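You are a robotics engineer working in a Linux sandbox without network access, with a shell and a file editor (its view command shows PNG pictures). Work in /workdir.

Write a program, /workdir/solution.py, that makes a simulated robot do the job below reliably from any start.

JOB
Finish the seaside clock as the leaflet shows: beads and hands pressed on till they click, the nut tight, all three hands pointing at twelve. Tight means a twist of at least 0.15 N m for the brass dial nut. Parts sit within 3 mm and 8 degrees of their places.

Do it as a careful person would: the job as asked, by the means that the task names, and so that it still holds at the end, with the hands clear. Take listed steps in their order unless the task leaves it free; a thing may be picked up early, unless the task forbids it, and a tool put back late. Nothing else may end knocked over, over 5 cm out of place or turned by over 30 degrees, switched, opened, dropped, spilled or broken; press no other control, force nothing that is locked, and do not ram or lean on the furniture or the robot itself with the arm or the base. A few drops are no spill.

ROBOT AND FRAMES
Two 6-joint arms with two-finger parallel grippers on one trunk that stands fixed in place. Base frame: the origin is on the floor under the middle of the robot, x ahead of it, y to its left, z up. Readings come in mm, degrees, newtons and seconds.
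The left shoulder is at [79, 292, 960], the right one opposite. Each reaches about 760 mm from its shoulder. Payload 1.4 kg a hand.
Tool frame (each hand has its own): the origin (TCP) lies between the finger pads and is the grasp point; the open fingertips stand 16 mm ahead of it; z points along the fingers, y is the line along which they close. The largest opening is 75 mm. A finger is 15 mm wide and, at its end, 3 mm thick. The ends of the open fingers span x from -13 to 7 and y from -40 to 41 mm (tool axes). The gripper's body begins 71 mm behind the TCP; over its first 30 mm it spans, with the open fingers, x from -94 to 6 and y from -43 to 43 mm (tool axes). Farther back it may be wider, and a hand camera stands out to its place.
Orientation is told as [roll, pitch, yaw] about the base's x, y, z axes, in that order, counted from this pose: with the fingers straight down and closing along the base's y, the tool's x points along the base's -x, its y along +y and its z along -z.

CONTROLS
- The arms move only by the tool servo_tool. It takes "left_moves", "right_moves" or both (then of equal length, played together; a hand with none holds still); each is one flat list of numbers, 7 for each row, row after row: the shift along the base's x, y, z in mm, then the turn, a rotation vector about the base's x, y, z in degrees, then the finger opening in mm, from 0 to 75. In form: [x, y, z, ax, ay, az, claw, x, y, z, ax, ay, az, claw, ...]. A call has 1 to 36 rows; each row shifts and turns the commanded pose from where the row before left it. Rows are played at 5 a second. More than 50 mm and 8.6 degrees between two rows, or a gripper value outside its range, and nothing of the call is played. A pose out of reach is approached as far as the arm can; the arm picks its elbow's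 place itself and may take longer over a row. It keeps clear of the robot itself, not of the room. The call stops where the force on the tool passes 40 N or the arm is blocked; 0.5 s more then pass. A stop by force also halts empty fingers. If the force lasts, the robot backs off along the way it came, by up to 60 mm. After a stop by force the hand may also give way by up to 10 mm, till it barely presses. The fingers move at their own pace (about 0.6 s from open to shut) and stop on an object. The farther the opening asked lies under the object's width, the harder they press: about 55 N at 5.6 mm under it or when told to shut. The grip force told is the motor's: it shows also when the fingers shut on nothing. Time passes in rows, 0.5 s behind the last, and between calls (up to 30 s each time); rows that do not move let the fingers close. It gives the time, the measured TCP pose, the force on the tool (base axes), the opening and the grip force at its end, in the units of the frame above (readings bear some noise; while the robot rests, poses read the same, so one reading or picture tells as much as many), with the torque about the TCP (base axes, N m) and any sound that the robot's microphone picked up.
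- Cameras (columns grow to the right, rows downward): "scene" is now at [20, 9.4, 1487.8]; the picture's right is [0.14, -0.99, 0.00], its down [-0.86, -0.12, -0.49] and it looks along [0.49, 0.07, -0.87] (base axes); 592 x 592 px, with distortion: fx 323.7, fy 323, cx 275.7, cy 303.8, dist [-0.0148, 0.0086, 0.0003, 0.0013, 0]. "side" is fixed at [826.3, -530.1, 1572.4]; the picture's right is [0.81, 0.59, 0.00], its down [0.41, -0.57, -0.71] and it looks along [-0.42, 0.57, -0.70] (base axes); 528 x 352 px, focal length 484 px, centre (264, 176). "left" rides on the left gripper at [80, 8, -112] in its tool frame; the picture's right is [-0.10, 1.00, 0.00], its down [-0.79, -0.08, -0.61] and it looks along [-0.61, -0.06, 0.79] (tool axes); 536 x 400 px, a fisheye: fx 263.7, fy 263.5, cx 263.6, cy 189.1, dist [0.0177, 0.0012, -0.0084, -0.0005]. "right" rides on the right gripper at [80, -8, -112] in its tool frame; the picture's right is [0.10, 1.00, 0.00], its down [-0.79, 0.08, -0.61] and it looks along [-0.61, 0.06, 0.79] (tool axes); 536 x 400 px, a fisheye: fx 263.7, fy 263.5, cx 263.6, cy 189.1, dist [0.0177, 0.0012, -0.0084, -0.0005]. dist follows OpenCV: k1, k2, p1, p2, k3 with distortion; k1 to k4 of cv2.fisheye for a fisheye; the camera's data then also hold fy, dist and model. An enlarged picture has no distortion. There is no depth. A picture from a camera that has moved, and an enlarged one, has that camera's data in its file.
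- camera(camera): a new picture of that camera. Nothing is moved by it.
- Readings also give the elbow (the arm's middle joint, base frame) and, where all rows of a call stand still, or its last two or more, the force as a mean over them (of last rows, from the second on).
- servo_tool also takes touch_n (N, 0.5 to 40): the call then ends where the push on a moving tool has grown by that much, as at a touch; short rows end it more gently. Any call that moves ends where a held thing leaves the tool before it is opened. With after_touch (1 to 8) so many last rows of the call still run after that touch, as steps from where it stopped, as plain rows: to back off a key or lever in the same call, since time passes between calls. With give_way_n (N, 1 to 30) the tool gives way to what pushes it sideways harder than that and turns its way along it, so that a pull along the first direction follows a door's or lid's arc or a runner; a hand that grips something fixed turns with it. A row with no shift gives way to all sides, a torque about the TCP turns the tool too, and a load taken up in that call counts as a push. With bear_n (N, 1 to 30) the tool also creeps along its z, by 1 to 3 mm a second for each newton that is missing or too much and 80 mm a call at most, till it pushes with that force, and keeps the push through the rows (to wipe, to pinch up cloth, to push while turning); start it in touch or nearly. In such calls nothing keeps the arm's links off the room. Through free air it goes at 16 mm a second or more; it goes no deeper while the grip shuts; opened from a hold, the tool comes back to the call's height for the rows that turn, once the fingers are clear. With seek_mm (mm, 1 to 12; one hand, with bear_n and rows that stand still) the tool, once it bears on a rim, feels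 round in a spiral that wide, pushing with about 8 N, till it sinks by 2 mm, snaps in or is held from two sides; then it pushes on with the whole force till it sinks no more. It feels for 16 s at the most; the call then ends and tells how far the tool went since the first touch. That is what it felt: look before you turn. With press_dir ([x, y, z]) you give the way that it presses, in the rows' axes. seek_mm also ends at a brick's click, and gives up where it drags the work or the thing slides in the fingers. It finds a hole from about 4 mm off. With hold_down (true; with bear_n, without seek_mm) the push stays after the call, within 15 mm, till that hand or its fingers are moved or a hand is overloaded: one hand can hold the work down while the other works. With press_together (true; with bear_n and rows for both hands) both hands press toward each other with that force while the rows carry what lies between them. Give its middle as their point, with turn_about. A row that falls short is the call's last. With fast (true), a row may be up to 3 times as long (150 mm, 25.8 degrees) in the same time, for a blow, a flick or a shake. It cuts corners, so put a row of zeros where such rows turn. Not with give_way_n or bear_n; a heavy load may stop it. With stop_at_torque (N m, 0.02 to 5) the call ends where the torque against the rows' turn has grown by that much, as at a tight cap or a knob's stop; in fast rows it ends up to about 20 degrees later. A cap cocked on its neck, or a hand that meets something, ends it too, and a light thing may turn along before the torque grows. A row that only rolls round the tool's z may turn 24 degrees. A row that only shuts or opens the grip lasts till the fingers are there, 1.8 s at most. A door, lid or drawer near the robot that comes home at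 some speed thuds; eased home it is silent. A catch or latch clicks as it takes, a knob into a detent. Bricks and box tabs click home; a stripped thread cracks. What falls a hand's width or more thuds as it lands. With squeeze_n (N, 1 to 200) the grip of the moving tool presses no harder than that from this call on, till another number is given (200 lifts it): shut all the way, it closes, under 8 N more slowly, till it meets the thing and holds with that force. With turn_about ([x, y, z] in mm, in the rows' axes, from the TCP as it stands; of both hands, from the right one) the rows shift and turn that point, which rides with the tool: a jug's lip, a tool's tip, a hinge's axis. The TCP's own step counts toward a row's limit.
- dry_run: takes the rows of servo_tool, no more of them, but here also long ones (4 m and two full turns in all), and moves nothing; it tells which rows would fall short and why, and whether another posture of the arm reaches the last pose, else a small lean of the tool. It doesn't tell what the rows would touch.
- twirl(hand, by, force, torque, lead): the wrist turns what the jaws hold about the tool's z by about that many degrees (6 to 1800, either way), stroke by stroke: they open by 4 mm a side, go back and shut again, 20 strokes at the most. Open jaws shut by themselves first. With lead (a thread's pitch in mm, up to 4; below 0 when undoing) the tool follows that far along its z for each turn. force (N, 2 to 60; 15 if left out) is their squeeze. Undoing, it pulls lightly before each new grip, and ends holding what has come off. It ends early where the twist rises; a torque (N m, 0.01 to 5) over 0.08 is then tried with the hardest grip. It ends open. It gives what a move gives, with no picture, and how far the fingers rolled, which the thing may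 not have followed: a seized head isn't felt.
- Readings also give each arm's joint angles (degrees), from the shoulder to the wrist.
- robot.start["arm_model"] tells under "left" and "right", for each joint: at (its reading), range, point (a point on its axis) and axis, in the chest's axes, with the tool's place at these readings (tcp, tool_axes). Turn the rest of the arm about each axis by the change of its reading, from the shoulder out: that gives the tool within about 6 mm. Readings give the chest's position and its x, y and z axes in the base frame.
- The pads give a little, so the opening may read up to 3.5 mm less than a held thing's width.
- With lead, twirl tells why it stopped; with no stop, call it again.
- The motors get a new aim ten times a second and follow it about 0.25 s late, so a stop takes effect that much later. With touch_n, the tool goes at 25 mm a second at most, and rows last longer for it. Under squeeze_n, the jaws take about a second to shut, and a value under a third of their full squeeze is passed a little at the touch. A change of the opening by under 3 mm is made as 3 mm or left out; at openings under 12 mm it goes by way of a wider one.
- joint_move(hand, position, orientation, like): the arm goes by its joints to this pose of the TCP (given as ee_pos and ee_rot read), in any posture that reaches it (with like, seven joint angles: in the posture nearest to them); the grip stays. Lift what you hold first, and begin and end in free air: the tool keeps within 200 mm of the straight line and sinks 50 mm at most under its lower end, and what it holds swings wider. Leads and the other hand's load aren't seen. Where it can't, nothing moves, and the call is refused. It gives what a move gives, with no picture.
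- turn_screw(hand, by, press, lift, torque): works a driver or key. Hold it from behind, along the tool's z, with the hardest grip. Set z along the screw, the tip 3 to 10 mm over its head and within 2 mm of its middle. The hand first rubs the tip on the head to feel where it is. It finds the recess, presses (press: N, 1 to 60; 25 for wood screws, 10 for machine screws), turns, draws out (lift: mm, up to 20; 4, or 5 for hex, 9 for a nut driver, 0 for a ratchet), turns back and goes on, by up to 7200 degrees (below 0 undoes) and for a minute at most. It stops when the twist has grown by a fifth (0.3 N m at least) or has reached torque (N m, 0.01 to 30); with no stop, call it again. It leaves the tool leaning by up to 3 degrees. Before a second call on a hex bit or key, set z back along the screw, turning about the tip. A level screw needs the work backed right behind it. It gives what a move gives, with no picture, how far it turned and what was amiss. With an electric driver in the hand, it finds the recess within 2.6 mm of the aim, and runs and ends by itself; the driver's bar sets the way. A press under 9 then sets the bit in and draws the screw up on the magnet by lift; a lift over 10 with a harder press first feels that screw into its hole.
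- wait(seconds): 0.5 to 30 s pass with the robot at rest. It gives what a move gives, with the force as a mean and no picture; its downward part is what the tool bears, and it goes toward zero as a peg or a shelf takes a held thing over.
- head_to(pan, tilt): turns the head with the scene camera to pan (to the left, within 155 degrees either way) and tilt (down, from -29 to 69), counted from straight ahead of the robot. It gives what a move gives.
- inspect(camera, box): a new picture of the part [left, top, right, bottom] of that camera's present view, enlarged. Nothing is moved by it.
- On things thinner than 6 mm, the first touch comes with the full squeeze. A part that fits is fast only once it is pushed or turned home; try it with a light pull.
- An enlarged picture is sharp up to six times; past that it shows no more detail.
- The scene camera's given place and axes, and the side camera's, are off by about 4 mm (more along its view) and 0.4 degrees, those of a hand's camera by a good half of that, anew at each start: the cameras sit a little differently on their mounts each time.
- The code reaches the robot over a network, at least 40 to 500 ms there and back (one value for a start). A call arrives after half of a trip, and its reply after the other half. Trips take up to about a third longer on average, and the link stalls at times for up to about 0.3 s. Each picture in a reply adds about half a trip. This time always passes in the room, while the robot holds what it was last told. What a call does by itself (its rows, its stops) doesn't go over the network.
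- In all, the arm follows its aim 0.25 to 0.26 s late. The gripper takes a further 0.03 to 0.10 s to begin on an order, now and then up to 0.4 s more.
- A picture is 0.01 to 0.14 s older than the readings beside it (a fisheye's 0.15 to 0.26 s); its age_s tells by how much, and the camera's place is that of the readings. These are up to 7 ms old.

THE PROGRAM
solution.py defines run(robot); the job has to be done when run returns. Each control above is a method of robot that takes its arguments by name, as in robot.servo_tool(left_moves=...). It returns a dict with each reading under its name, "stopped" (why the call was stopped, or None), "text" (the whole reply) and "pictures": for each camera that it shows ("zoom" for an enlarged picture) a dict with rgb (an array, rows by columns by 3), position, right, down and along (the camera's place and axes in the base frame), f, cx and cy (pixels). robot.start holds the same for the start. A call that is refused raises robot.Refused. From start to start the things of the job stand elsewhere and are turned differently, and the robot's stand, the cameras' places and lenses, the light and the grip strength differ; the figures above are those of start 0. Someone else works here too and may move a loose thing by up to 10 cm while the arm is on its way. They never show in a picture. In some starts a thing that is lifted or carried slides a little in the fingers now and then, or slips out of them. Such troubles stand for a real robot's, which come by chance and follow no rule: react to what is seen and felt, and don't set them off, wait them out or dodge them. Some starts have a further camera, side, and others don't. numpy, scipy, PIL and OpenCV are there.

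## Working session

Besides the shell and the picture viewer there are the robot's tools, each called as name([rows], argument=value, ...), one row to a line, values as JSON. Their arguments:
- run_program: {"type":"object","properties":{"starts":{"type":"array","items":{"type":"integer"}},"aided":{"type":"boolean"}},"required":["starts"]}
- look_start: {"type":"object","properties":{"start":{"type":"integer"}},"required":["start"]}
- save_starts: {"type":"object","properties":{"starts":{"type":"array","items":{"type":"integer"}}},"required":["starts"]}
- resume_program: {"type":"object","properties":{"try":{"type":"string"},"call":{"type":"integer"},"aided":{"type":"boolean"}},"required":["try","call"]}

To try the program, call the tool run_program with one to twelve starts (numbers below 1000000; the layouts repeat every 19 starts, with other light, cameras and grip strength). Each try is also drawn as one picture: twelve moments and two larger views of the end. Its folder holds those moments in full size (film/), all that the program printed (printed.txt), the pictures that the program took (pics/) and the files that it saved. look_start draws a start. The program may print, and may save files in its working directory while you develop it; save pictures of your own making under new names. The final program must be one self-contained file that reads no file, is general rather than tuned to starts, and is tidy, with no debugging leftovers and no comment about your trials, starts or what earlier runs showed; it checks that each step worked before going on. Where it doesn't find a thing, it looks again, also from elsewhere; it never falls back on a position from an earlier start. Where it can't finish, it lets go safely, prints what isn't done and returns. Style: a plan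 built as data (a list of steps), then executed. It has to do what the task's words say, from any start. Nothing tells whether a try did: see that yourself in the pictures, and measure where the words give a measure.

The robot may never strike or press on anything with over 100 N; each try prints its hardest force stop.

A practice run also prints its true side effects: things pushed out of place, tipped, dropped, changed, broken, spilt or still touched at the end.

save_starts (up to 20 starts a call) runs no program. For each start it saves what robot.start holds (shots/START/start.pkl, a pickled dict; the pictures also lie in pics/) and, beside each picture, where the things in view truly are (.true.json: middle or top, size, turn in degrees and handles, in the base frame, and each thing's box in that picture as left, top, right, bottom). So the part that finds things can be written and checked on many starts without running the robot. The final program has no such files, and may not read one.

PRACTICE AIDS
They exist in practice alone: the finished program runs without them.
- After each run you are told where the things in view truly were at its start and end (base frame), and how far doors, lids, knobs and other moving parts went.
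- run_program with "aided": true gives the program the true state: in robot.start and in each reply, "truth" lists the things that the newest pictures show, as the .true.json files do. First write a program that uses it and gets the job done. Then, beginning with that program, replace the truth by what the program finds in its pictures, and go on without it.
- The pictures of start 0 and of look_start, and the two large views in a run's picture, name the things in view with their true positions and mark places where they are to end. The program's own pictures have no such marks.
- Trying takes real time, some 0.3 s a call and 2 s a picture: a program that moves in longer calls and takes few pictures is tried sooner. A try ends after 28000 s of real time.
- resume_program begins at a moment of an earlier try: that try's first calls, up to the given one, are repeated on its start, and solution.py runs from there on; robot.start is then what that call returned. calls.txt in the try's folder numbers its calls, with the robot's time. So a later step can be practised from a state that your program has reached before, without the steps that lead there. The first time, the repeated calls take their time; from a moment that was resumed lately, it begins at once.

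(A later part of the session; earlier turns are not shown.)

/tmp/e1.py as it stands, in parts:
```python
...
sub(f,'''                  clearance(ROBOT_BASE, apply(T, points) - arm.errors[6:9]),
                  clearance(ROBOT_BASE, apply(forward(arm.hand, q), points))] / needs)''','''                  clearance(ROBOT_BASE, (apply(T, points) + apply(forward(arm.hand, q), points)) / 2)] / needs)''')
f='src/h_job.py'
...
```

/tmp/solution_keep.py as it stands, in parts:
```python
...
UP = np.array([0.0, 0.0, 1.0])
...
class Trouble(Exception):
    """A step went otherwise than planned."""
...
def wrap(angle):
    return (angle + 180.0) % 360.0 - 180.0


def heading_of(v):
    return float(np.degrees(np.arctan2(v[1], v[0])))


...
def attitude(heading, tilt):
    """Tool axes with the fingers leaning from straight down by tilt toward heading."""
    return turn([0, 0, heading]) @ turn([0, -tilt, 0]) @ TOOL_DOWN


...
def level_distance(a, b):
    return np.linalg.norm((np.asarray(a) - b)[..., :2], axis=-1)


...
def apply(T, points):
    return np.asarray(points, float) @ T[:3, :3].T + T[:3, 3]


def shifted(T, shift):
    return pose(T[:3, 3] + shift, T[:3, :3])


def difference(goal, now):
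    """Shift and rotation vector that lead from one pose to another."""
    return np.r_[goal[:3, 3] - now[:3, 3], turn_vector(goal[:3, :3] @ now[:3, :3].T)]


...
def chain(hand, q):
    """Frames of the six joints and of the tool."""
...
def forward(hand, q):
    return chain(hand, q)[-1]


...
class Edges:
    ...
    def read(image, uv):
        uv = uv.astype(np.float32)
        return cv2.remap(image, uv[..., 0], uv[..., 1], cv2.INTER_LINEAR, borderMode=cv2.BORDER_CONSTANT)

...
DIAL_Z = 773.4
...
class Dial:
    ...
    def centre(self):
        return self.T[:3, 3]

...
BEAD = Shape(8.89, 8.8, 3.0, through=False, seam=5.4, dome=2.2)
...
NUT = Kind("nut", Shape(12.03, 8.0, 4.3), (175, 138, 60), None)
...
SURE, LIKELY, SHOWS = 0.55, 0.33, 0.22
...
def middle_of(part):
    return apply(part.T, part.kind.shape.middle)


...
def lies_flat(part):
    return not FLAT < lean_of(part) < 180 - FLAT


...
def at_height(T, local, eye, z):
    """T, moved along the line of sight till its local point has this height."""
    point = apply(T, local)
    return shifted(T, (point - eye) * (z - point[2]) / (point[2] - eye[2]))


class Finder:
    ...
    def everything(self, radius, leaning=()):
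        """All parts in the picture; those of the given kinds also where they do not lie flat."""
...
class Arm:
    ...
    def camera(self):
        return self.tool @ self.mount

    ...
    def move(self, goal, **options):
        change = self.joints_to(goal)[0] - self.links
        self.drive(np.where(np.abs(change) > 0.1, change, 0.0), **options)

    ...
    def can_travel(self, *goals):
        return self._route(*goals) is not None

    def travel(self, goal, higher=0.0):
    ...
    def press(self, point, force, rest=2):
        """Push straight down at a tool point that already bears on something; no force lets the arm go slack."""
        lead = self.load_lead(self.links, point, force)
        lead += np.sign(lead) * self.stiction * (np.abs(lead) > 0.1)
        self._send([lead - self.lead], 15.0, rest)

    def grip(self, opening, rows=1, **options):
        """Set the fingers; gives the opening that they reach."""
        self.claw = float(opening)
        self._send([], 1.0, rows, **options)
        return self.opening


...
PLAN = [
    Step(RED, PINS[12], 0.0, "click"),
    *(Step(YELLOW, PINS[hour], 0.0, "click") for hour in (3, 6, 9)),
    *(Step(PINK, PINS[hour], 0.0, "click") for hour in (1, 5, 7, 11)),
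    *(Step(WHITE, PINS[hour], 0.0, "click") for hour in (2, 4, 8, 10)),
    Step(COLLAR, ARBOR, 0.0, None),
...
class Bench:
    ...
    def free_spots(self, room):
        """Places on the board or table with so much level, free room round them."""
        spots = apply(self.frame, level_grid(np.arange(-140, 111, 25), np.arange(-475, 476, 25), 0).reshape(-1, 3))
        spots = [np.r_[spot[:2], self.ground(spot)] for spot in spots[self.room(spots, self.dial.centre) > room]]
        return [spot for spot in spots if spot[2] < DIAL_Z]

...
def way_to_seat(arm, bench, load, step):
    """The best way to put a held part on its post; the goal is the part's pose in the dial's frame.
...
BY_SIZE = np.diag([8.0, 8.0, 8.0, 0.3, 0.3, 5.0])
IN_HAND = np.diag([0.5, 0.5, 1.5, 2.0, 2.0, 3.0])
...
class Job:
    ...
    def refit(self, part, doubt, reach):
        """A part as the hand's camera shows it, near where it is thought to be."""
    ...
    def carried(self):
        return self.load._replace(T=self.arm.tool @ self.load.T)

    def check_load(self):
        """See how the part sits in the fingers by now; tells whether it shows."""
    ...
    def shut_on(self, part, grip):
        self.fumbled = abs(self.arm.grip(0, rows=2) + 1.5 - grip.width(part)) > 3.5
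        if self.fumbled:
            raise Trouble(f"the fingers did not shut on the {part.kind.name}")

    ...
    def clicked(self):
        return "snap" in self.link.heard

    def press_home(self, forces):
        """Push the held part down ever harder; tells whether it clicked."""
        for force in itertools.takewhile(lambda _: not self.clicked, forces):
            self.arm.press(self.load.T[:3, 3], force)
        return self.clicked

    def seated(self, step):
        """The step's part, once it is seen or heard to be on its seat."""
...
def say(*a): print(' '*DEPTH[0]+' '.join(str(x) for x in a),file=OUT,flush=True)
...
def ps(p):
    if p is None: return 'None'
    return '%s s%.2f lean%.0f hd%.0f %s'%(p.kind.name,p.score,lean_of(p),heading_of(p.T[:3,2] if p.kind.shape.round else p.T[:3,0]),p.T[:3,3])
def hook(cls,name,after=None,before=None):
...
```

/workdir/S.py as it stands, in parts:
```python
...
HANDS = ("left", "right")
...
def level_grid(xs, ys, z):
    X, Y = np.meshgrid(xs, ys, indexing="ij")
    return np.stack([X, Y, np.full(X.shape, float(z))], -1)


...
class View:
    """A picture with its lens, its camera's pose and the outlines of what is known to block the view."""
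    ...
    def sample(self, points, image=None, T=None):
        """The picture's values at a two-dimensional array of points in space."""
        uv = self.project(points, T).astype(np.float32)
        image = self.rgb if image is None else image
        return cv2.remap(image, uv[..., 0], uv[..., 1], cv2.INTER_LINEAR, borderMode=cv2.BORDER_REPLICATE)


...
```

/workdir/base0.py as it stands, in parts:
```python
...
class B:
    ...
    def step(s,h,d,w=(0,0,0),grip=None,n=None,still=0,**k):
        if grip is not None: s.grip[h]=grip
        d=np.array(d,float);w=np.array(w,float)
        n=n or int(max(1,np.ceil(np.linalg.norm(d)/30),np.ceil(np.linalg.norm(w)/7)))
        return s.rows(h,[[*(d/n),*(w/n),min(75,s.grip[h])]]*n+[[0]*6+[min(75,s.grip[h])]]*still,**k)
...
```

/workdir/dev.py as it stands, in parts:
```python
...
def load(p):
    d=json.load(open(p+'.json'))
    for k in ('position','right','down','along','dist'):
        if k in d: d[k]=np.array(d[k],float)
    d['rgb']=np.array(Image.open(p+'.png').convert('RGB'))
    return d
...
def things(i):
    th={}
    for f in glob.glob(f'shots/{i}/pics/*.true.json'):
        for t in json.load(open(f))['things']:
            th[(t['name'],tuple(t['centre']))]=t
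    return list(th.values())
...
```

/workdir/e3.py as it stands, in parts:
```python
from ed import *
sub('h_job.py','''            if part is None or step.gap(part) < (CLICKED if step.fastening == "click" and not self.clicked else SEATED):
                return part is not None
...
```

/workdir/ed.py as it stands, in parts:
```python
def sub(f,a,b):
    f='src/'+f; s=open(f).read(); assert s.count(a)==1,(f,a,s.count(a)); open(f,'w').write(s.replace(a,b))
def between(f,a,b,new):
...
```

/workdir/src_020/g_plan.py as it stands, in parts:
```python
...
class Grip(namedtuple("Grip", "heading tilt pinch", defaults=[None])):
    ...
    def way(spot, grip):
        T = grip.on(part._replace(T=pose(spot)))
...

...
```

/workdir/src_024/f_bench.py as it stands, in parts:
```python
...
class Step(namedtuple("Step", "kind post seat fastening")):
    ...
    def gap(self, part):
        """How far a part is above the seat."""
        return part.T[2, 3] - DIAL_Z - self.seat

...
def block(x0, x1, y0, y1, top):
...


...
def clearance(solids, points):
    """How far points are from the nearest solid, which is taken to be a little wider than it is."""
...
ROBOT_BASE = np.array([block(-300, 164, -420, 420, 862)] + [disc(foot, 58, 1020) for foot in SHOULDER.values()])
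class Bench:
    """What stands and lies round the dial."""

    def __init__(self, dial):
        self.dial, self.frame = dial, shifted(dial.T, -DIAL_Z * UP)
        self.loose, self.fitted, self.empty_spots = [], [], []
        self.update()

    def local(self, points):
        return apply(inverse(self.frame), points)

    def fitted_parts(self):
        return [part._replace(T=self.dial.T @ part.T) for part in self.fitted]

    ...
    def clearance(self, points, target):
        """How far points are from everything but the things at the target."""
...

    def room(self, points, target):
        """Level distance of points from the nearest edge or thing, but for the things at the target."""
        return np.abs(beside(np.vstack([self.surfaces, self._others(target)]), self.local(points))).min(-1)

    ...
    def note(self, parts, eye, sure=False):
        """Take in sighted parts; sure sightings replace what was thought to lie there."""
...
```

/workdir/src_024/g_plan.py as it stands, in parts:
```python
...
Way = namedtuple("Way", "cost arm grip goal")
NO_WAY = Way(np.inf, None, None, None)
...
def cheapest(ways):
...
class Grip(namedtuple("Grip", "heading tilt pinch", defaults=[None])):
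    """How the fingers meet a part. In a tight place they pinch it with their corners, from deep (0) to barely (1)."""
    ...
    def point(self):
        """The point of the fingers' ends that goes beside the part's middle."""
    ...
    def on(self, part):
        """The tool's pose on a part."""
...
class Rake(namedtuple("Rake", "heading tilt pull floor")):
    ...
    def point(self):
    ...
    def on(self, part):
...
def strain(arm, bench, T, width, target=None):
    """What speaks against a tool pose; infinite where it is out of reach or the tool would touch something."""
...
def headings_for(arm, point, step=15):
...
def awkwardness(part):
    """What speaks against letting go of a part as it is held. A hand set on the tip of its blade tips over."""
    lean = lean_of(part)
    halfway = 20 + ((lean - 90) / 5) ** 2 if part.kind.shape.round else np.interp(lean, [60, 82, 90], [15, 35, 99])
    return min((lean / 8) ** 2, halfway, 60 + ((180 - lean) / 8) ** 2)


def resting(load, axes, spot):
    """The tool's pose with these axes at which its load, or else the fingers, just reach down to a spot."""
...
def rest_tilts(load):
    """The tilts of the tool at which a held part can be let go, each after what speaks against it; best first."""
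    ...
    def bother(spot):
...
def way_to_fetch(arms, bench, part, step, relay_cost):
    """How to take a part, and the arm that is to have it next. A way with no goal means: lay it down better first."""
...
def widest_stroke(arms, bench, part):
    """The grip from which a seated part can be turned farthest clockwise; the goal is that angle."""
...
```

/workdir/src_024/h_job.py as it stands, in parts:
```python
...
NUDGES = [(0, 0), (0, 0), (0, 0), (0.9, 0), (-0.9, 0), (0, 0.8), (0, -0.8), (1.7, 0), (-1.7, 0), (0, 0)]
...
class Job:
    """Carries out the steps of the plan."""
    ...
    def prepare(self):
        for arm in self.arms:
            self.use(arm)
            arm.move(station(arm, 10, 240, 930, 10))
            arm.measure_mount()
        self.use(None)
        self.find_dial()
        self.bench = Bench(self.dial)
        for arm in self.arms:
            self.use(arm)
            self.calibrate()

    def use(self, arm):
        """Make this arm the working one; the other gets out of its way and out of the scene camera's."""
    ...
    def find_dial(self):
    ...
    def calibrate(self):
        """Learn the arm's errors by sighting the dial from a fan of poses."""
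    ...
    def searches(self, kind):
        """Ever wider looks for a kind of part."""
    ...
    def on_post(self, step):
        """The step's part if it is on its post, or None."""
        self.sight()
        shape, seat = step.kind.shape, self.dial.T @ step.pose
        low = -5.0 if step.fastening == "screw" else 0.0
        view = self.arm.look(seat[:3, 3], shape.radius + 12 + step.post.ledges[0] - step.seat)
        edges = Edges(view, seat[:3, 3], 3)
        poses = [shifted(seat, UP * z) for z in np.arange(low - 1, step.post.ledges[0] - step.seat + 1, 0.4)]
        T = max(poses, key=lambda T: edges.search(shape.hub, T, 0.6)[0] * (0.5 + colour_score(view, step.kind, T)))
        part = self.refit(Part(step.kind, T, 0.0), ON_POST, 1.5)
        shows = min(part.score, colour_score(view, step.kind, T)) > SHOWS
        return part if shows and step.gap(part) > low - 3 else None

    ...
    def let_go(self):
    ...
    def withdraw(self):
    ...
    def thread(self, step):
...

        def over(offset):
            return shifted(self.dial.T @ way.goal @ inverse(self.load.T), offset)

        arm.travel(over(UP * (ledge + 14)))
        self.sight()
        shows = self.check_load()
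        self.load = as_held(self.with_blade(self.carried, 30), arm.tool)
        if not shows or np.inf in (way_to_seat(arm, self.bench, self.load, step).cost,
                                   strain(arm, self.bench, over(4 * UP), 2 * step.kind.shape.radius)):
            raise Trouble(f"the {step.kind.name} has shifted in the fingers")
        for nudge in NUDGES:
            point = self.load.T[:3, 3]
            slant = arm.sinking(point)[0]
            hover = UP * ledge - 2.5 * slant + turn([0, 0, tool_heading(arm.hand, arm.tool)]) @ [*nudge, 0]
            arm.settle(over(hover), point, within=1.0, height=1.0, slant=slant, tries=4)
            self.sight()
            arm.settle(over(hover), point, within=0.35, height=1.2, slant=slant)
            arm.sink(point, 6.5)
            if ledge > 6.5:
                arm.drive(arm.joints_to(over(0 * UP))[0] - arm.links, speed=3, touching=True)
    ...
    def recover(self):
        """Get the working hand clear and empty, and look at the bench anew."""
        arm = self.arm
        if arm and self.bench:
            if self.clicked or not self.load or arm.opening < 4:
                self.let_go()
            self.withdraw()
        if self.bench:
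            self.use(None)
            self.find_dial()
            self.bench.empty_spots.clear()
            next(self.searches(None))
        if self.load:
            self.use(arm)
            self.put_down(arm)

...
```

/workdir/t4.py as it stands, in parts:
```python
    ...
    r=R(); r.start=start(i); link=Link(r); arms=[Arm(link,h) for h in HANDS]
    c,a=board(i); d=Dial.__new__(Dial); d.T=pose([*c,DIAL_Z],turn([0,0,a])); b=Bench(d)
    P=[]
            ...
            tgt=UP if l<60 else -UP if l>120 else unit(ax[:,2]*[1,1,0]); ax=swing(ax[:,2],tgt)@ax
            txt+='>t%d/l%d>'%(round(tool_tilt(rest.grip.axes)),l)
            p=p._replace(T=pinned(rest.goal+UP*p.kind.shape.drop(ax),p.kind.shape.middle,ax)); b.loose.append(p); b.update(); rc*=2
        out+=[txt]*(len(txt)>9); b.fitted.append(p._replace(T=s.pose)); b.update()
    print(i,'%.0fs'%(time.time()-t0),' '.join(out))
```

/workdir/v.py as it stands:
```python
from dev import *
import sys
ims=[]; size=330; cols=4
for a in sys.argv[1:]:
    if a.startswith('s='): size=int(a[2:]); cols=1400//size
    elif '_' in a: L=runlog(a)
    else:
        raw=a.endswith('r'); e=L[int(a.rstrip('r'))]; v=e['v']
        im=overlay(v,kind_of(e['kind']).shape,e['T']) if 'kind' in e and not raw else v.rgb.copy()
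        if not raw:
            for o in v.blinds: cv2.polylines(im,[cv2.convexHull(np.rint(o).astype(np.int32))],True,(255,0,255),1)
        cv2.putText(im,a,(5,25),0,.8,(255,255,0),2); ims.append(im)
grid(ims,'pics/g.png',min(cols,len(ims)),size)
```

```bash
cd /workdir; sed -i "s#f='src/#f='#" /tmp/e1.py; python3 - <<'E'
s=open('/tmp/e1.py').read()
s=s.replace("""'''                  clearance(ROBOT_BASE, (apply(T, points) + apply(forward(arm.hand, q), points)) / 2)] / needs)''')""","""'''                  clearance(ROBOT_BASE, apply(T, points)),
                  clearance(ROBOT_BASE, apply(forward(arm.hand, q), points))] / needs)''')""")
s+='''
sub(f,"""            self.bench.note(finder.everything(90, [kind]), finder.view.eye, sure=True)""",
"""            parts = [part for part in finder.everything(90, [kind]) if part.kind is kind]
            self.bench.note(parts, finder.view.eye, sure=True)""")
sub(f,"""        seen = self.refit(part, BY_SIZE, 5)
        if seen.score < SHOWS:
""","""        seen, eye = self.refit(part, BY_SIZE, 5), self.arm.camera[:3, 3]
        if seen.score < 0.45 and not self.bench.in_sight(middle_of(part), eye):
            return part
        if seen.score < SHOWS:
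""")
sub(f,"""        return seen._replace(T=at_height(shifted(seen.T, shift), part.kind.shape.middle, self.arm.camera[:3, 3],
                                         middle_of(part)[2]))""","""        return seen._replace(T=at_height(shifted(seen.T, shift), part.kind.shape.middle, eye, middle_of(part)[2]))""")
between(f,"    def check_load(self):","        if self.arm.opening < 4:",\'\'\'    def check_load(self, has_travelled=False):
        """See how the part sits in the fingers by now; tells whether it shows.

        It may slide or tip on the way. On its post, a wide search could take the part under it for it.
        """
        seen = self.refit(self.carried, IN_HAND, 6 if has_travelled else 2)
\'\'\')
sub(f,"        if seen.score < SHOWS + 0.05:","        if has_travelled and seen.score < SHOWS + 0.05:")
sub(f,"""        self.check_load()
        arm.move(resting(""","""        self.check_load(has_travelled=True)
        arm.move(resting(""")
sub(f,"shows = self.check_load()","shows = self.check_load(has_travelled=True)")
sub(f,"""    def shut_on(self, part, grip):
        self.fumbled = abs(self.arm.grip(0, rows=2) + 1.5 - grip.width(part)) > 3.5
""",\'\'\'    def shut_on(self, part, grip):
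        """Shut the fingers; lightly where they catch only an edge, from which a hard grip would shoot the part off."""
        squeeze = 200 if grip.is_full(part) else 15
        self.fumbled = abs(self.arm.grip(0, rows=2, squeeze_n=squeeze) + 1.5 - grip.width(part)) > 3.5
\'\'\')
sub(f,"self.fumbled and not (lies_flat(part) and way.grip.pinch is None):","self.fumbled and not way.grip.is_full(part):")
sub('g_plan.py',"""    def width(self, part):
""","""    def is_full(self, part):
        return self.pinch is None and lies_flat(part)

    def width(self, part):
""")
sub(f,"""        if not self.arm.can_travel(above, way.grip.on(part)):
            return None
        self.arm.travel(above)
""","""        lookouts = (shifted(above, [ahead, 0, 0]) for ahead in range(0, 60, 5))
        lookout = next((T for T in lookouts if past_base(middle_of(part), (T @ self.arm.mount)[:3, 3])), above)
        if not self.arm.can_travel(lookout, way.grip.on(part)):
            return None
        self.arm.travel(lookout)
""")
sub('f_bench.py',"""        line = np.linspace(point, eye, 80)[5:]
        return clearance(ROBOT_BASE, line).min() > 4 and clearance(self.surfaces, self.local(line)).min() > 0
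""","""        return past_base(point, eye) and clearance(self.surfaces, self.local(np.linspace(point, eye, 80)[5:])).min() > 0
""")
sub('f_bench.py',"""class Bench:
""",\'\'\'def past_base(point, eye):
    """Whether a line of sight keeps well clear of the robot's base."""
    return clearance(ROBOT_BASE, np.linspace(point, eye, 80)).min() > 4


class Bench:
\'\'\')
sub(f,"""            down = (step.gap(self.carried) < max(0.5 * ledges[-1], 2.6)
                    and level_distance(self.carried.T[:3, 3], apply(self.dial.T, step.post.foot)) < 2.2)
""","""            astray = level_distance(self.carried.T[:3, 3], apply(self.dial.T, step.post.foot))
            down = step.gap(self.carried) < max(0.5 * ledges[-1], 2.6) and astray < step.kind.shape.bore + 0.4
""")
between(f,"    def press_home(self, forces):","    def seated(",\'\'\'    def press_home(self, forces):
        """Push the held part down ever harder, unless it slides off; tells whether it clicked."""
        start = self.carried.T[:3, 3]
        for force in itertools.takewhile(lambda _: not self.clicked, forces):
            self.arm.press(self.load.T[:3, 3], force)
            if level_distance(self.carried.T[:3, 3], start) > 2 + force / 8:
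                break
        return self.clicked

\'\'\')
'''
open('/tmp/e1.py','w').write(s)
E
PYTHONPATH=. python3 /tmp/e1.py && sh build.sh && python3 lint.py; sed -i 's/^    c,a=board(i); /    c,a=board(i); OFF=float(os.environ.get("OFF",0)); c=c+[OFF,0]; /; s/p=np.array(t\[.centre.\],float)$/p=np.array(t["centre"],float)+[OFF,0,0]/' t4.py; sed -i 's/^        out+=\[txt\]/        if s.kind is NUT: txt+=" sweep%d/t%d"%(lambda w:(w.goal,w.grip.tilt))(widest_stroke(arms,b,p._replace(T=d.T@s.pose)))\n        out+=[txt]/' t4.py; (OFF=-8 python3 t4.py 2 3; OFF=20 python3 t4.py 5) & (python3 t4.py 2 3 5 18 6); wait
```

```text
once run
2 31s y:R-8(2)>t-4/l3>L12(0) h:o0L12(1) m:o0L12(0) s:o0L12(0)
3 41s y:R-16(4)P1>t-12/l3>R12(0) y:R-12(22)P1>t12/l88>R40(10)>t-36/l13>R24(2) p:L-20(51)>t44/l116>L-20(18)>t44/l27>L16(1) w:R-8(2)>t-4/l3>L12(0) n:L-4(10)P0.5>t-36/l20>L12(0) h:o0L12(1) m:o0L12(0) s:o0L12(0)
5 16s w:R44(27)>t-36/l100>R44(9)>t-36/l10>R40(6) h:o0L20(0)>t16/l3>o0R36(7) m:o0L20(1)>t48/l28>o0R28(5) s:o0L24(1)>t20/l3>o0L44(7)
2 28s y:R-8(1)>t-4/l3>L12(0) p:L-20(51)>t44/l116>L-16(18)>t44/l30>L16(1) h:o0L12(1) m:o0L12(0) s:o0L12(0)
3 43s y:R-16(4)P1>t-12/l3>R12(0) y:R-12(22)P1>t12/l88>R40(10)>t-36/l13>R28(2) p:L-20(51)>t44/l116>L12(20)>t12/l90>L12(20)>t12/l90>L12(20)>t12/l90>L12(20)>t12/l90> w:R-8(1)>t-4/l3>L12(0) n:L-4(9)P0.5>t-36/l20>L12(0) h:o0L12(1) m:o0L12(0) s:o0L12(0)
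5 18s w:R44(27)>t-36/l100>R44(8)>t-36/l10>R36(5) h:o0L16(0)>t16/l0>o0R36(6) m:o0L16(0)>t44/l27>o0R24(4) s:o0L20(1)>t48/l28>o0R24(4)
18 19s r:R16(0)>t16/l0>L32(3) y:R12(0)>t12/l0>L16(0) p:R24(1)>t24/l0>L28(2) w:R12(0)>t12/l0>L12(0) w:R28(1)>t24/l4>L20(1) h:o0L20(1) m:o0L20(1) s:o0L20(1)
6 17s r:R4(2)>t4/l0>L36(4) h:o0L24(2) m:o0L24(2) s:o0L24(2)sed: -e expression #1, char 66: unknown option to 's'
```

```bash
cd /workdir; cat > t41.py <<'E'
from dev import *
from S import *
import re
np.set_printoptions(suppress=True,precision=1,linewidth=200)
for d in sorted(glob.glob('runs/024_*')):
    s=int(d[-3:]); th=np.array([t['centre'] for t in things(s%19) if 'bead' in t['name']]); off=[]
    for l in open(d+'/log.txt'):
        if l.startswith('examine') and 'bead' in l and 'None' not in l:
            p=np.array([float(x) for x in re.findall(r'\[(.*?)\]',l)[1].split()]); k=np.argmin(level_distance(th,p))
            if level_distance(th[k],p)<20: off.append((p-th[k])[:2])
    Sg=pickle.load(open(d+'/sights.pkl','rb'))[:12]
    rd=[np.mean([(T-forward(h,q))[:2,3] for h,q,T,_ in Sg if h==H],0) for H in HANDS]
    f=sorted(glob.glob(d+'/pics/*scene*.png')); v=View(load(f[1][:-4]))
    xs=np.arange(135,195.0); sh=np.median(v.sample(level_grid(xs,np.arange(-150,151,10),860)).astype(float),1)
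    odd=np.abs(sh-sh[:5].mean(0)).max(1)
    print(s,'frame',np.median(off,0),'arms',*rd,np.mean(rd,0),'edge',xs[np.argmax(odd>12)]-164,xs[np.argmax(np.diff(odd))]-164,sh[0].round(),odd.max().round())
E
python3 t41.py; sed -n '/^class Dial/,/def locate/p' src/d_dial.py | head -70
```

```text
114 frame [-2.8 -3.9] arms [-3.6  4. ] [-3.3  2.8] [-3.4  3.4] edge -2.0 21.0 [79. 81. 86.] 101.0
116 frame [-13.6  -4.5] arms [-11.    2.9] [-12.5  -6.2] [-11.8  -1.6] edge -14.0 -12.0 [72. 73. 69.] 102.0
117 frame [ 1.1 -2.1] arms [ 3.9 -6.2] [ 3.6 -1.8] [ 3.7 -4. ] edge 0.0 0.0 [80. 82. 88.] 93.0
119 frame [-1.4  3.5] arms [-2.6  8. ] [-1.5  2.8] [-2.1  5.4] edge -1.0 -2.0 [89. 85. 87.] 47.0
120 frame [-8.5  0.6] arms [-7.7 -0.4] [-6.9 -2.4] [-7.3 -1.4] edge -5.0 -5.0 [80. 82. 80.] 39.0
122 frame [-0.1 -4.3] arms [ 2.7 -1.3] [  5.2 -11.2] [ 3.9 -6.2] edge 0.0 0.0 [86. 87. 88.] 40.0
123 frame [5.8 6.1] arms [3.4 2.4] [5.9 8.4] [4.6 5.4] edge 4.0 3.0 [76. 71. 69.] 28.0
124 frame [-0.8 -2.1] arms [4.4 5. ] [0.9 1.3] [2.6 3.1] edge -1.0 10.0 [93. 85. 83.] 129.0
126 frame [-2.4 -8.7] arms [-4.5 -3.7] [ -1.5 -12.5] [-3.  -8.1] edge -6.0 26.0 [85. 85. 90.] 102.0
127 frame [ 5.4 -4.9] arms [ 6.5 -0.1] [ 8.7 -8. ] [ 7.6 -4. ] edge 2.0 1.0 [86. 84. 90.] 34.0
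131 frame [-3.1 -1.6] arms [-4.6 -0.9] [-2.8  0.3] [-3.7 -0.3] edge -3.0 -3.0 [91. 94. 95.] 51.0
132 frame [ 0.3 -2.9] arms [ 3.9 -0.6] [ 5.1 -5.9] [ 4.5 -3.3] edge 0.0 -1.0 [70. 73. 74.] 35.0
class Dial:
    """The dial's place, and its print as the mark by which a camera finds its own pose."""

    SPAN = np.arange(-96, 96.01, PRINT_STEP)
    PATCH = 16

    def __init__(self, view, rough):
        self.T = self._find_pins(view, rough)
        self.grid = level_grid(self.SPAN, self.SPAN, 0)
        face = view.sample(apply(self.T, self.grid))
        self.print, self.colours = self._detail(face), blur(face, 2.0)
        self.patches = self._choose_patches(view)

    @property
    def centre(self):
        return self.T[:3, 3]

    @property
    def heading(self):
        return heading_of(self.T[:3, 0])

    @staticmethod
    def _find_pins(view, rough):
        """The dial's pose from its ring of pins; the ring also corrects the pose of the view."""
        coarse, fine = Edges(view, rough, 0.8), Edges(view, rough, 10)
        rim = coarse.refine(RIM, pose(rough), 10 * np.eye(6)[:, :3], (5, 4, 3, 2, 1.5, 1))[:3, 3]
        centre = view.on_level(view.project(rim), DIAL_Z)
        view.T = shifted(view.T, centre - rim)
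        grid = level_grid(centre[0] + Dial.SPAN, centre[1] + Dial.SPAN, DIAL_Z)
        rgb, radius = view.sample(grid), level_distance(grid, centre)
        sand = (radius > 60) & (radius < 88) & (rgb[..., 0] > rgb[..., 2])
        if not sand.any():
            raise Trouble("the dial's beach is not in view")

        def ring_at(heading):
            return [fine.search(PIN, pose(centre + turn([0, 0, heading]) @ pin_foot(h)), 1.6) for h in range(12)]

        headings = heading_of(centre - grid[sand].mean(0)) + np.arange(-14, 14.1, 1.0)
        twelve = max(headings, key=lambda heading: sum(score for score, _ in ring_at(heading)))
        found, model = [], []
        for hour, (_, T) in enumerate(ring_at(twelve)):
            T = fine.refine(PIN, fine.search(PIN, T, 1.5)[1], np.eye(6)[:, :2], (0.3,) * 5)
            if fine.score(PIN, T) > 0.3:
                found.append(T[:3, 3])
                model.append(pin_foot(hour))
        if len(found) < 9:
            raise Trouble("the dial's pins are not all in view")
        pixels, first = view.project(found), view.T.copy()

        def misfit(x):
            lean = turn([x[4], x[5], 0])
            view.T = pose(centre + x[3] * lean @ (first[:3, 3] - centre), lean @ first[:3, :3])
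            ring = centre + [x[0], x[1], 0] + np.array(model) @ turn([0, 0, x[2]]).T
            return np.r_[(ring - view.on_level(pixels, DIAL_Z))[:, :2].ravel() / 0.1, x[4:] / 0.4]

        x = least_squares(misfit, [0, 0, twelve, 1, 0, 0], loss="soft_l1").x
        if np.median(np.abs(misfit(x))) > 3:
            raise Trouble("the dial's pins do not form a ring")
        return pose(centre + [x[0], x[1], 0], turn([0, 0, x[2]]))

    @staticmethod
    def _detail(rgb):
        grey = rgb.astype(np.float32) @ np.float32([0.65, 0.35, 0.0])
        return blur(grey, 1.0) - blur(grey, 5.0)

    def _choose_patches(self, view):
        eye = apply(inverse(self.T), view.eye)
        free = np.linalg.norm(self.grid, axis=-1) < 92
        for foot, height, radius in [(np.zeros(3), 36, 7)] + [(pin_foot(h), 7, 4.5) for h in range(12)]:
            for z in np.linspace(0, height, 10):
```

```bash
cd /workdir; cat > /tmp/e2.py <<'E'
from ed import *
f='f_bench.py'
sub(f,"block(-300, 170, -420, 420, 862)","block(-300, 165, -420, 420, 862)")
between(f,"def past_base(","class Bench","")
sub(f,'''    """What stands and lies round the dial."""

    def __init__(self, dial):
        self.dial, self.frame = dial, shifted(dial.T, -DIAL_Z * UP)
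''','''    """What stands and lies round the dial. The scene camera's error shifts it all against the robot's base."""

    def __init__(self, dial, shift):
        self.dial, self.frame = dial, shifted(dial.T, -DIAL_Z * UP)
        self.base = ROBOT_BASE + [*shift[:2], 0, 0, 0, 0]
''')
between(f,"    def in_sight(","    def room(",'''    def past_base(self, point, eye):
        """Whether a line of sight keeps well clear of the robot's base."""
        return clearance(self.base, np.linspace(point, eye, 80)).min() > 5

    def in_sight(self, point, eye):
        """Whether neither the robot's base nor an edge hides a part at this point."""
        line = self.local(np.linspace(point, eye, 80)[5:])
        return self.past_base(point, eye) and clearance(self.surfaces, line).min() > 0

''')
f='g_plan.py'
sub(f,"clearance(ROBOT_BASE, apply(T, points)),","clearance(bench.base, apply(T, points)),")
sub(f,"halfway = 20 + ((lean - 90) / 5) ** 2 if","halfway = 32 + (lean - 90) ** 2 / 20 if")
f='h_job.py'
sub(f,'''        lookouts = (shifted(above, [ahead, 0, 0]) for ahead in range(0, 60, 5))
        lookout = next((T for T in lookouts if past_base(middle_of(part), (T @ self.arm.mount)[:3, 3])), above)
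''','''        eye = (above @ self.arm.mount)[:3, 3]
        ahead = next((x for x in range(0, 60, 5) if self.bench.past_base(middle_of(part), eye + [x, 0, 0])), 0)
        lookout = shifted(above, [ahead, 0, 0])
''')
sub(f,"[185, -np.inf, 0]","[178, -np.inf, 0]")
sub(f,'''        self.bench = Bench(self.dial)
        for arm in self.arms:
            self.use(arm)
            self.calibrate()
''','''        for arm in self.arms:
            self.use(arm)
            self.calibrate()
        misses = [difference(T, forward(arm.hand, q)) for arm in self.arms for q, T, _ in arm.sightings]
        self.bench = Bench(self.dial, np.mean(misses, 0))
''')
between(f,'''        arm = self.arm
        if arm and self.bench:''','''        if self.load:
            self.use(arm)''','''        arm = self.arm
        if arm:
            if self.clicked or not self.load or arm.opening < 4:
                self.let_go()
            self.withdraw()
        if self.bench:
            self.use(None)
            self.find_dial()
            self.bench.empty_spots.clear()
            next(self.searches(None))
''')
E
PYTHONPATH=. python3 /tmp/e2.py && sh build.sh && python3 lint.py; python3 - <<'E'
s=open('t4.py').read()
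s=s.replace("b=Bench(d)","b=Bench(d,[0,0])").replace("        out+=[txt]*(len(txt)>9)","        if s.kind is NUT: txt+='sweep%d/t%d'%(lambda w:(w.goal,w.grip.tilt))(widest_stroke(arms,b,p._replace(T=d.T@s.pose)))\n        out+=[txt]*(len(txt)>10 or 'DRAG' in txt)")
open('t4.py','w').write(s)
E
grep -l "Bench(" *.py | tr '\n' ' '; (OFF=-4 python3 t4.py 2 3; OFF=20 python3 t4.py 5) & (python3 t4.py 2 3 5 18 ); wait
```

```text
once run
S.py reg.py solution.py t4.py 2 32s y:R-8(1)>t-4/l3>L12(0) p:L-20(64)>t-16/l176>L44(40)>t-36/l99>L44(8)>t-36/l10>L16(1) n:L-4(2)sweep160/t0
3 47s y:R-16(4)P1>t-12/l3>R12(0) y:R-12(34)P1>t12/l88>R40(10)>t-36/l13>R24(2) p:L-20(64)>t-16/l176>L44(40)>t-36/l99>L44(8)>t-36/l10>L16(1) w:R-8(1)>t-4/l3>L12(0) n:L-4(9)P0.5>t-36/l21>L12(0)sweep160/t0
5 17s w:R44(40)>t-36/l100>R44(9)>t-36/l10>R40(6) n:R28(2)sweep100/t35 h:o0L20(0)>t16/l3>o0R36(7) m:o0L20(1)>t48/l28>o0R28(5) s:o0L24(1)>t20/l3>o0L44(7)
2 32s y:R-8(1)>t-4/l3>L12(0) p:L-20(64)>t-16/l176>L44(40)>t-36/l99>L44(8)>t-36/l10>L16(1) n:L-4(2)sweep160/t0
3 45s y:R-16(4)P1>t-12/l3>R12(0) y:R-12(34)P1>t12/l88>R40(10)>t-36/l13>R28(2) p:R44(47)>t-36/l100>R40(8)>t-36/l14>R28(3) w:R-4(1)>t0/l3>L12(0) n:L-4(9)P0.5>t-36/l20>L12(0)sweep160/t0
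5 19s w:R44(40)>t-36/l100>R44(8)>t-36/l10>R36(5) n:R24(1)sweep100/t30 h:o0L16(0)>t16/l0>o0R36(6) m:o0L16(0)>t44/l27>o0R24(4) s:o0L20(1)>t48/l28>o0R24(4)
18 20s r:R16(0)>t16/l0>L32(3) y:R12(0)>t12/l0>L16(0) p:R24(1)>t24/l0>L28(2) w:R12(0)>t12/l0>L12(0) w:R28(1)>t24/l4>L20(1) n:L20(1)sweep140/t25
```

```bash
cd /workdir; cat > /tmp/e3.py <<'E'
from ed import *
f='g_plan.py'
between(f,"    shape, spots, best = load.kind.shape, [], NO_WAY","def way_to_fetch(",'''    def hindrance(T):
        """A blade needs room too, and had best point as it will on the dial."""
        if shape.round:
            return 0.0
        room = bench.room(np.linspace(*apply(T, shape.blade[[0, -1]]), 8), bench.dial.centre).min()
        return (wrap(heading_of(T[:, 0]) - bench.dial.heading) / 50) ** 2 + (25 / max(room, 1)) ** 4

    shape, spots, best = load.kind.shape, [], NO_WAY
    for spot in sorted(bench.free_spots(shape.radius + (18 if shape.round else 30)), key=bother):
        if len(spots) < 6 and all(level_distance(spot, other) > 40 for other in spots):
            spots.append(spot)
    for (cost, tilt), spot in itertools.product(rest_tilts(load), spots):
        cost += bother(spot)
        for heading in headings_for(arm, spot, 21) if cost < best.cost else ():
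            T = resting(load, attitude(heading, tilt), spot)
            total = cost + hindrance(T @ load.T) + strain(arm, bench, T, 2 * shape.radius)
            best = cheapest([best, Way(total, arm, Grip(heading, tilt), spot)])
    return best


''')
E
PYTHONPATH=. python3 /tmp/e3.py && sh build.sh && python3 lint.py; sed -i 's/Bench(d)/Bench(d,[0,0])/' reg.py; grep -n "Bench(" reg.py; sed -i "s#txt+='>t%d/l%d>'%(round(tool_tilt(rest.grip.axes)),l)#txt+='>t%d/l%d@%d,%d>'%(round(tool_tilt(rest.grip.axes)),l,*rest.goal[:2])#" t4.py; (OFF=20 python3 t4.py 5; python3 t4.py 0 1 4 6 7 8 9 ) & (python3 t4.py 5 10 11 12 13 14 15 16 17); wait
```

```text
once run
7:    d=Dial.__new__(Dial); d.T=e['dial']; b=Bench(d,[0,0]); b.frame=e['frame']; b.update(); return b
5 17s w:R44(40)>t-36/l100@434,-322>R44(9)>t-36/l10@434,-322>R40(6) n:R28(2)sweep100/t35 h:o0L20(0)>t16/l3@459,77>o0R32(5) m:o0L20(1)>t16/l3@459,77>o0R32(5) s:o0L24(1)>t20/l3@459,77>o0R32(5)
0 27s w:R44(40)>t-36/l100@376,-232>L44(5)>t-36/l10@306,85>L16(0) n:L4(1)sweep160/t0
1 23s n:L16(0)sweep160/t5
4 26s y:R0(1)>t0/l0@322,-5>L12(0) w:R4(2)>t4/l0@322,-5>L16(1) n:L16(0)sweep160/t10
6 19s r:R4(2)>t4/l0@374,-11>L36(4) n:L20(1)sweep120/t25
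7 21s n:R24(1)sweep160/t0
8 31s y:L44(42)>t-36/l100@301,79>L44(8)>t-36/l10@301,79>L12(0) w:R24(4)>t24/l0@314,5>L12(0) n:L-4(3)sweep160/t0
9 27s y:R16(0)P0>t16/l0@331,18>L12(0) w:R44(40)>t-36/l100@393,-274>R44(8)>t-36/l10@393,-274>R36(4) n:L16(0)sweep160/t5
5 19s w:R44(40)>t-36/l100@414,-347>R44(8)>t-36/l10@414,-347>R36(5) n:R24(1)sweep100/t30 h:o0L16(0)>t16/l0@439,77>o0R28(4) m:o0L16(0)>t16/l0@439,77>o0R28(4) s:o0L20(1)>t16/l3@439,77>o0R28(4)
10 29s r:R44(44)>t-36/l100@398,-271>R40(8)>t-36/l14@398,-271>R20(2) y:R-12(11)P0.5>t-36/l21@398,-271>R20(1) n:L12(0)sweep160/t0
11 22s n:L24(1)sweep160/t0
12 29s r:R44(40)>t-36/l100@347,-130>L44(5)>t-36/l10@312,91>L20(1) n:L12(0)sweep160/t0
13 24s r:R8(2)>t8/l0@366,3>L24(2) p:R16(0)>t16/l0@366,3>L20(1) w:R24(1)>t24/l0@366,3>L16(0) n:L12(0)sweep160/t5
14 24s n:L12(0)sweep160/t0
15 30s n:L-8(4)sweep160/t0
16 31s y:R-8(2)>t-4/l3@294,-49>L12(0) n:L-8(4)sweep160/t0
17 22s r:R12(0)>t12/l0@372,-2>L28(2) y:R12(0)>t12/l0@372,-2>L12(0) p:R28(1)>t24/l3@372,-2>L24(1) w:R20(0)>t20/l0@372,-2>L16(1) n:L16(0)sweep160/t10
```

```bash
cd /workdir; grep -B9 -A14 "TROUBLE" runs/024_start131/log.txt | cut -c1-130 | head -30; echo; grep -B7 -A3 "dial is not" runs/024_start132/log.txt | cut -c1-150; echo; grep -h TROUBLE runs/024_start1[12][0-9]/log.txt runs/024_start13*/log.txt | grep -v "no pink\|yellow bead is not" | cut -c9-130
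```

```text
 settle True 2 [-0.1 -0.  -0.6] sag -0.2
 press 3.0 [-0.6  0.2 -0.9] [0.13, -0.12, 4.68]
 sight 254 True [ 0.6 -0.4  0.2  0.  -0.1 -0.1] 
  refit 255 0.57 [ 0.2 -0.1 -0.3 -0.2 -0.2  0. ] tool [ 2.3 -0.1 18.9] w 33.2
 load True [ 0.1 -0.4 -1. ] 
 press 0 [ 0.5 -0.7 -0.3] [2.83, -1.44, 0.27]
 sight 256 True [-1.2  0.6 -1.7  0.1  0.2  0. ] 
 refit 258 0.73 [-0.3 -0.3 -2.5 -0.7 -1.  -0.1] tool [ 6.6 -0.2 42.6] w 45.3
on_post None
TROUBLE carry_out the collar does not sit on the arbor | call 786 pic 258 | carry_out seated
RECOVER call 786
 note n0.74 c0.68 h0.67 m0.65 s0.62 y0.35
===== the collar on the arbor AGAIN call 802 t 872.5
 sight 269 True [ 0.3 -0.7  1.  -0.   0.   0. ] 
 refit 271 0.74 [-0.2 -0.2 -0.5 -0.1 -0.4 -0.1] tool [14.8  1.7 60.1] w 75.0
on_post [-0.2 -0.2 -0.7 -0.1 -0.4 -0.1]
 sight 272 True [-0.2  0.2 -0.6  0.   0.   0.1] 
 refit 274 0.74 [-0.2 -0.2 -0.9 -0.1 -0.4 -0.1] tool [17.1  1.7 70.3] w 75.0
on_post [-0.2 -0.2 -0.7 -0.2 -0.4 -0.1]
===== the nut on the arbor  call 811 t 885.6
find nut s0.74 lean0 hd-62 [364.3 235.9 751. ]
way left cost 0.5 hd -12 tilt 16 pinch None direct 1.0s
 refit 276 0.63 [-0.8  0.3  0.9  0.   0.  -0.2] tool [10.9 -2.5 44.3] w 53.9
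examine 275 nut s0.74 lean0 hd-62 [364.3 235.9 751. ] -> nut s0.75 lean0 hd-103 [363.1 236.  751. ]

  refit 285 0.07 [-0.8  0.5 -1.8 -1.1 -0.4 -0. ] tool [ 3.3  0.6 22.2] w 16.8
  refit 286 0.10 [ 0.1 -0.1 -0.2 -0.9 -0.2  0.4] tool [ 3.  -0.4 20.3] w 16.8
  refit 287 0.10 [-0.3  0.5  0.6  2.4  0.4 -4.4] tool [ 3.5  0.3 17.7] w 16.8
  refit 288 0.10 [-0.2  0.3  0.8 -1.9  2.1 -0.1] tool [ 3.6  0.2 16.3] w 16.8
 load False [-8.  -7.2 -0. ] 
 settle False 4 [1.9 1.2 1.4] HELD UP
 sight 289 False [0. 0. 0. 0. 0. 0.] 
TROUBLE carry_out the dial is not where it was | call 987 pic 289 | carry_out thread sight
RECOVER call 987
 note c0.95 n0.82 h0.72 m0.67 s0.60 w0.59
 PUT_DOWN call 1002

prepare the left camera does not show the fingertips | call 13 pic 5 | prepare measure_mount
carry_out the right arm was stopped: stopped in row 2 (right hand): the force on the tool passed its limit at 84 N (the re
carry_out the fingers did not shut on the yellow bead | call 363 pic 159 | carry_out fetch pick shut_on
carry_out the yellow bead cannot be got into a grip that fits | call 512 pic 221 | carry_out fetch
carry_out the yellow bead cannot be got into a grip that fits | call 575 pic 234 | carry_out fetch
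carry_out the fingers do not get round the nut | call 982 pic 298 | carry_out screw take_again
carry_out the left arm was stopped: left hand out of reach, approached as far as the arm can | call 1451 pic 424 | carry_o
carry_out the left arm was stopped: stopped in row 4 (left hand): the force on the tool passed its limit at 54 N (the read
carry_out the pink bead does not go over the pin at 11 | call 610 pic 195 | carry_out thread
carry_out the second hand does not click | call 1274 pic 416 | carry_out thread
carry_out the collar does not sit on the arbor | call 786 pic 258 | carry_out seated
carry_out the part slipped from the right hand | call 611 pic 178 | carry_out fetch put_down travel trace _send
carry_out the dial is not where it was | call 987 pic 289 | carry_out thread sight
carry_out the fingers do not get round the nut | call 1413 pic 406 | carry_out screw take_again
```

```bash
cd /workdir; python3 v.py s=280 024_start131 256 258 024_start132 247 267 271 282 283 289 024_start114 0r 2r
```

```text
(no output)
```

View /workdir/pics/g.png

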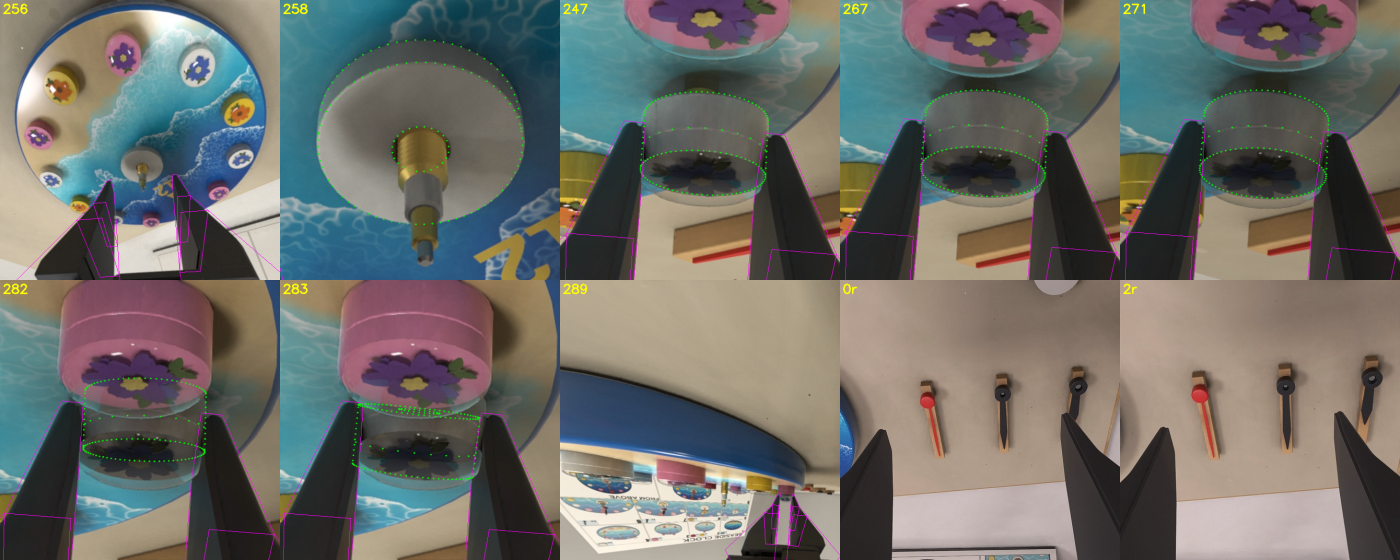

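```bash
cd /workdir; cat > /tmp/e4.py <<'E'
from ed import *
f='h_job.py'
sub(f,"step.gap(part) > low - 3 else None","step.gap(part) > low - 4 else None")
sub(f,'''        if not shows or np.inf in (way_to_seat(arm, self.bench, self.load, step).cost,
                                   strain(arm, self.bench, over(4 * UP), 2 * step.kind.shape.radius)):
            raise Trouble(f"the {step.kind.name} has shifted in the fingers")
        for nudge in NUDGES:
''','''        fits = shows and way_to_seat(arm, self.bench, self.load, step).cost < np.inf
        for nudge in NUDGES:
            if not fits or strain(arm, self.bench, over(4 * UP), 2 * step.kind.shape.radius) > way.cost + 12:
                raise Trouble(f"the {step.kind.name} has shifted in the fingers")
''')
E
PYTHONPATH=. python3 /tmp/e4.py; cat > exp_near.py <<'E'
CAP[0]=800
def _find(self,step):
    for _ in itertools.chain([None], self.searches(step.kind)):
        parts=[p for p in self.bench.loose if p.kind is step.kind and (middle_of(p)[0]<232 and middle_of(p)[2]<752 or p.kind.shape is not BEAD)]
        if parts:
            r=min(parts,key=lambda p:middle_of(p)[0]); say('find',ps(r)); return r
        if MOVED[0] is not None:
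            parts=[p for p in self.bench.loose if p.kind is step.kind and level_distance(middle_of(p),MOVED[0])<45]
            if parts: say('find',ps(parts[0])); return parts[0]
    raise Trouble('none')
MOVED=[None]
hook(None,'way_to_rest',lambda r,b,*a:MOVED.__setitem__(0,r.goal))
Job.find=_find
def _plan(r,b,j):
    P=list(PLAN); PLAN[:]=[P[1],P[2],P[4],P[12],P[13]._replace(fastening=None)] if j.dial.centre[1]<80 else [P[4]]
hook(Job,'prepare',_plan)
ATTEMPTS=5
E
cat exp_run.py exp_near.py > exp2.py; sh build.sh exp2.py; python3 lint.py
```

```text
once run
```

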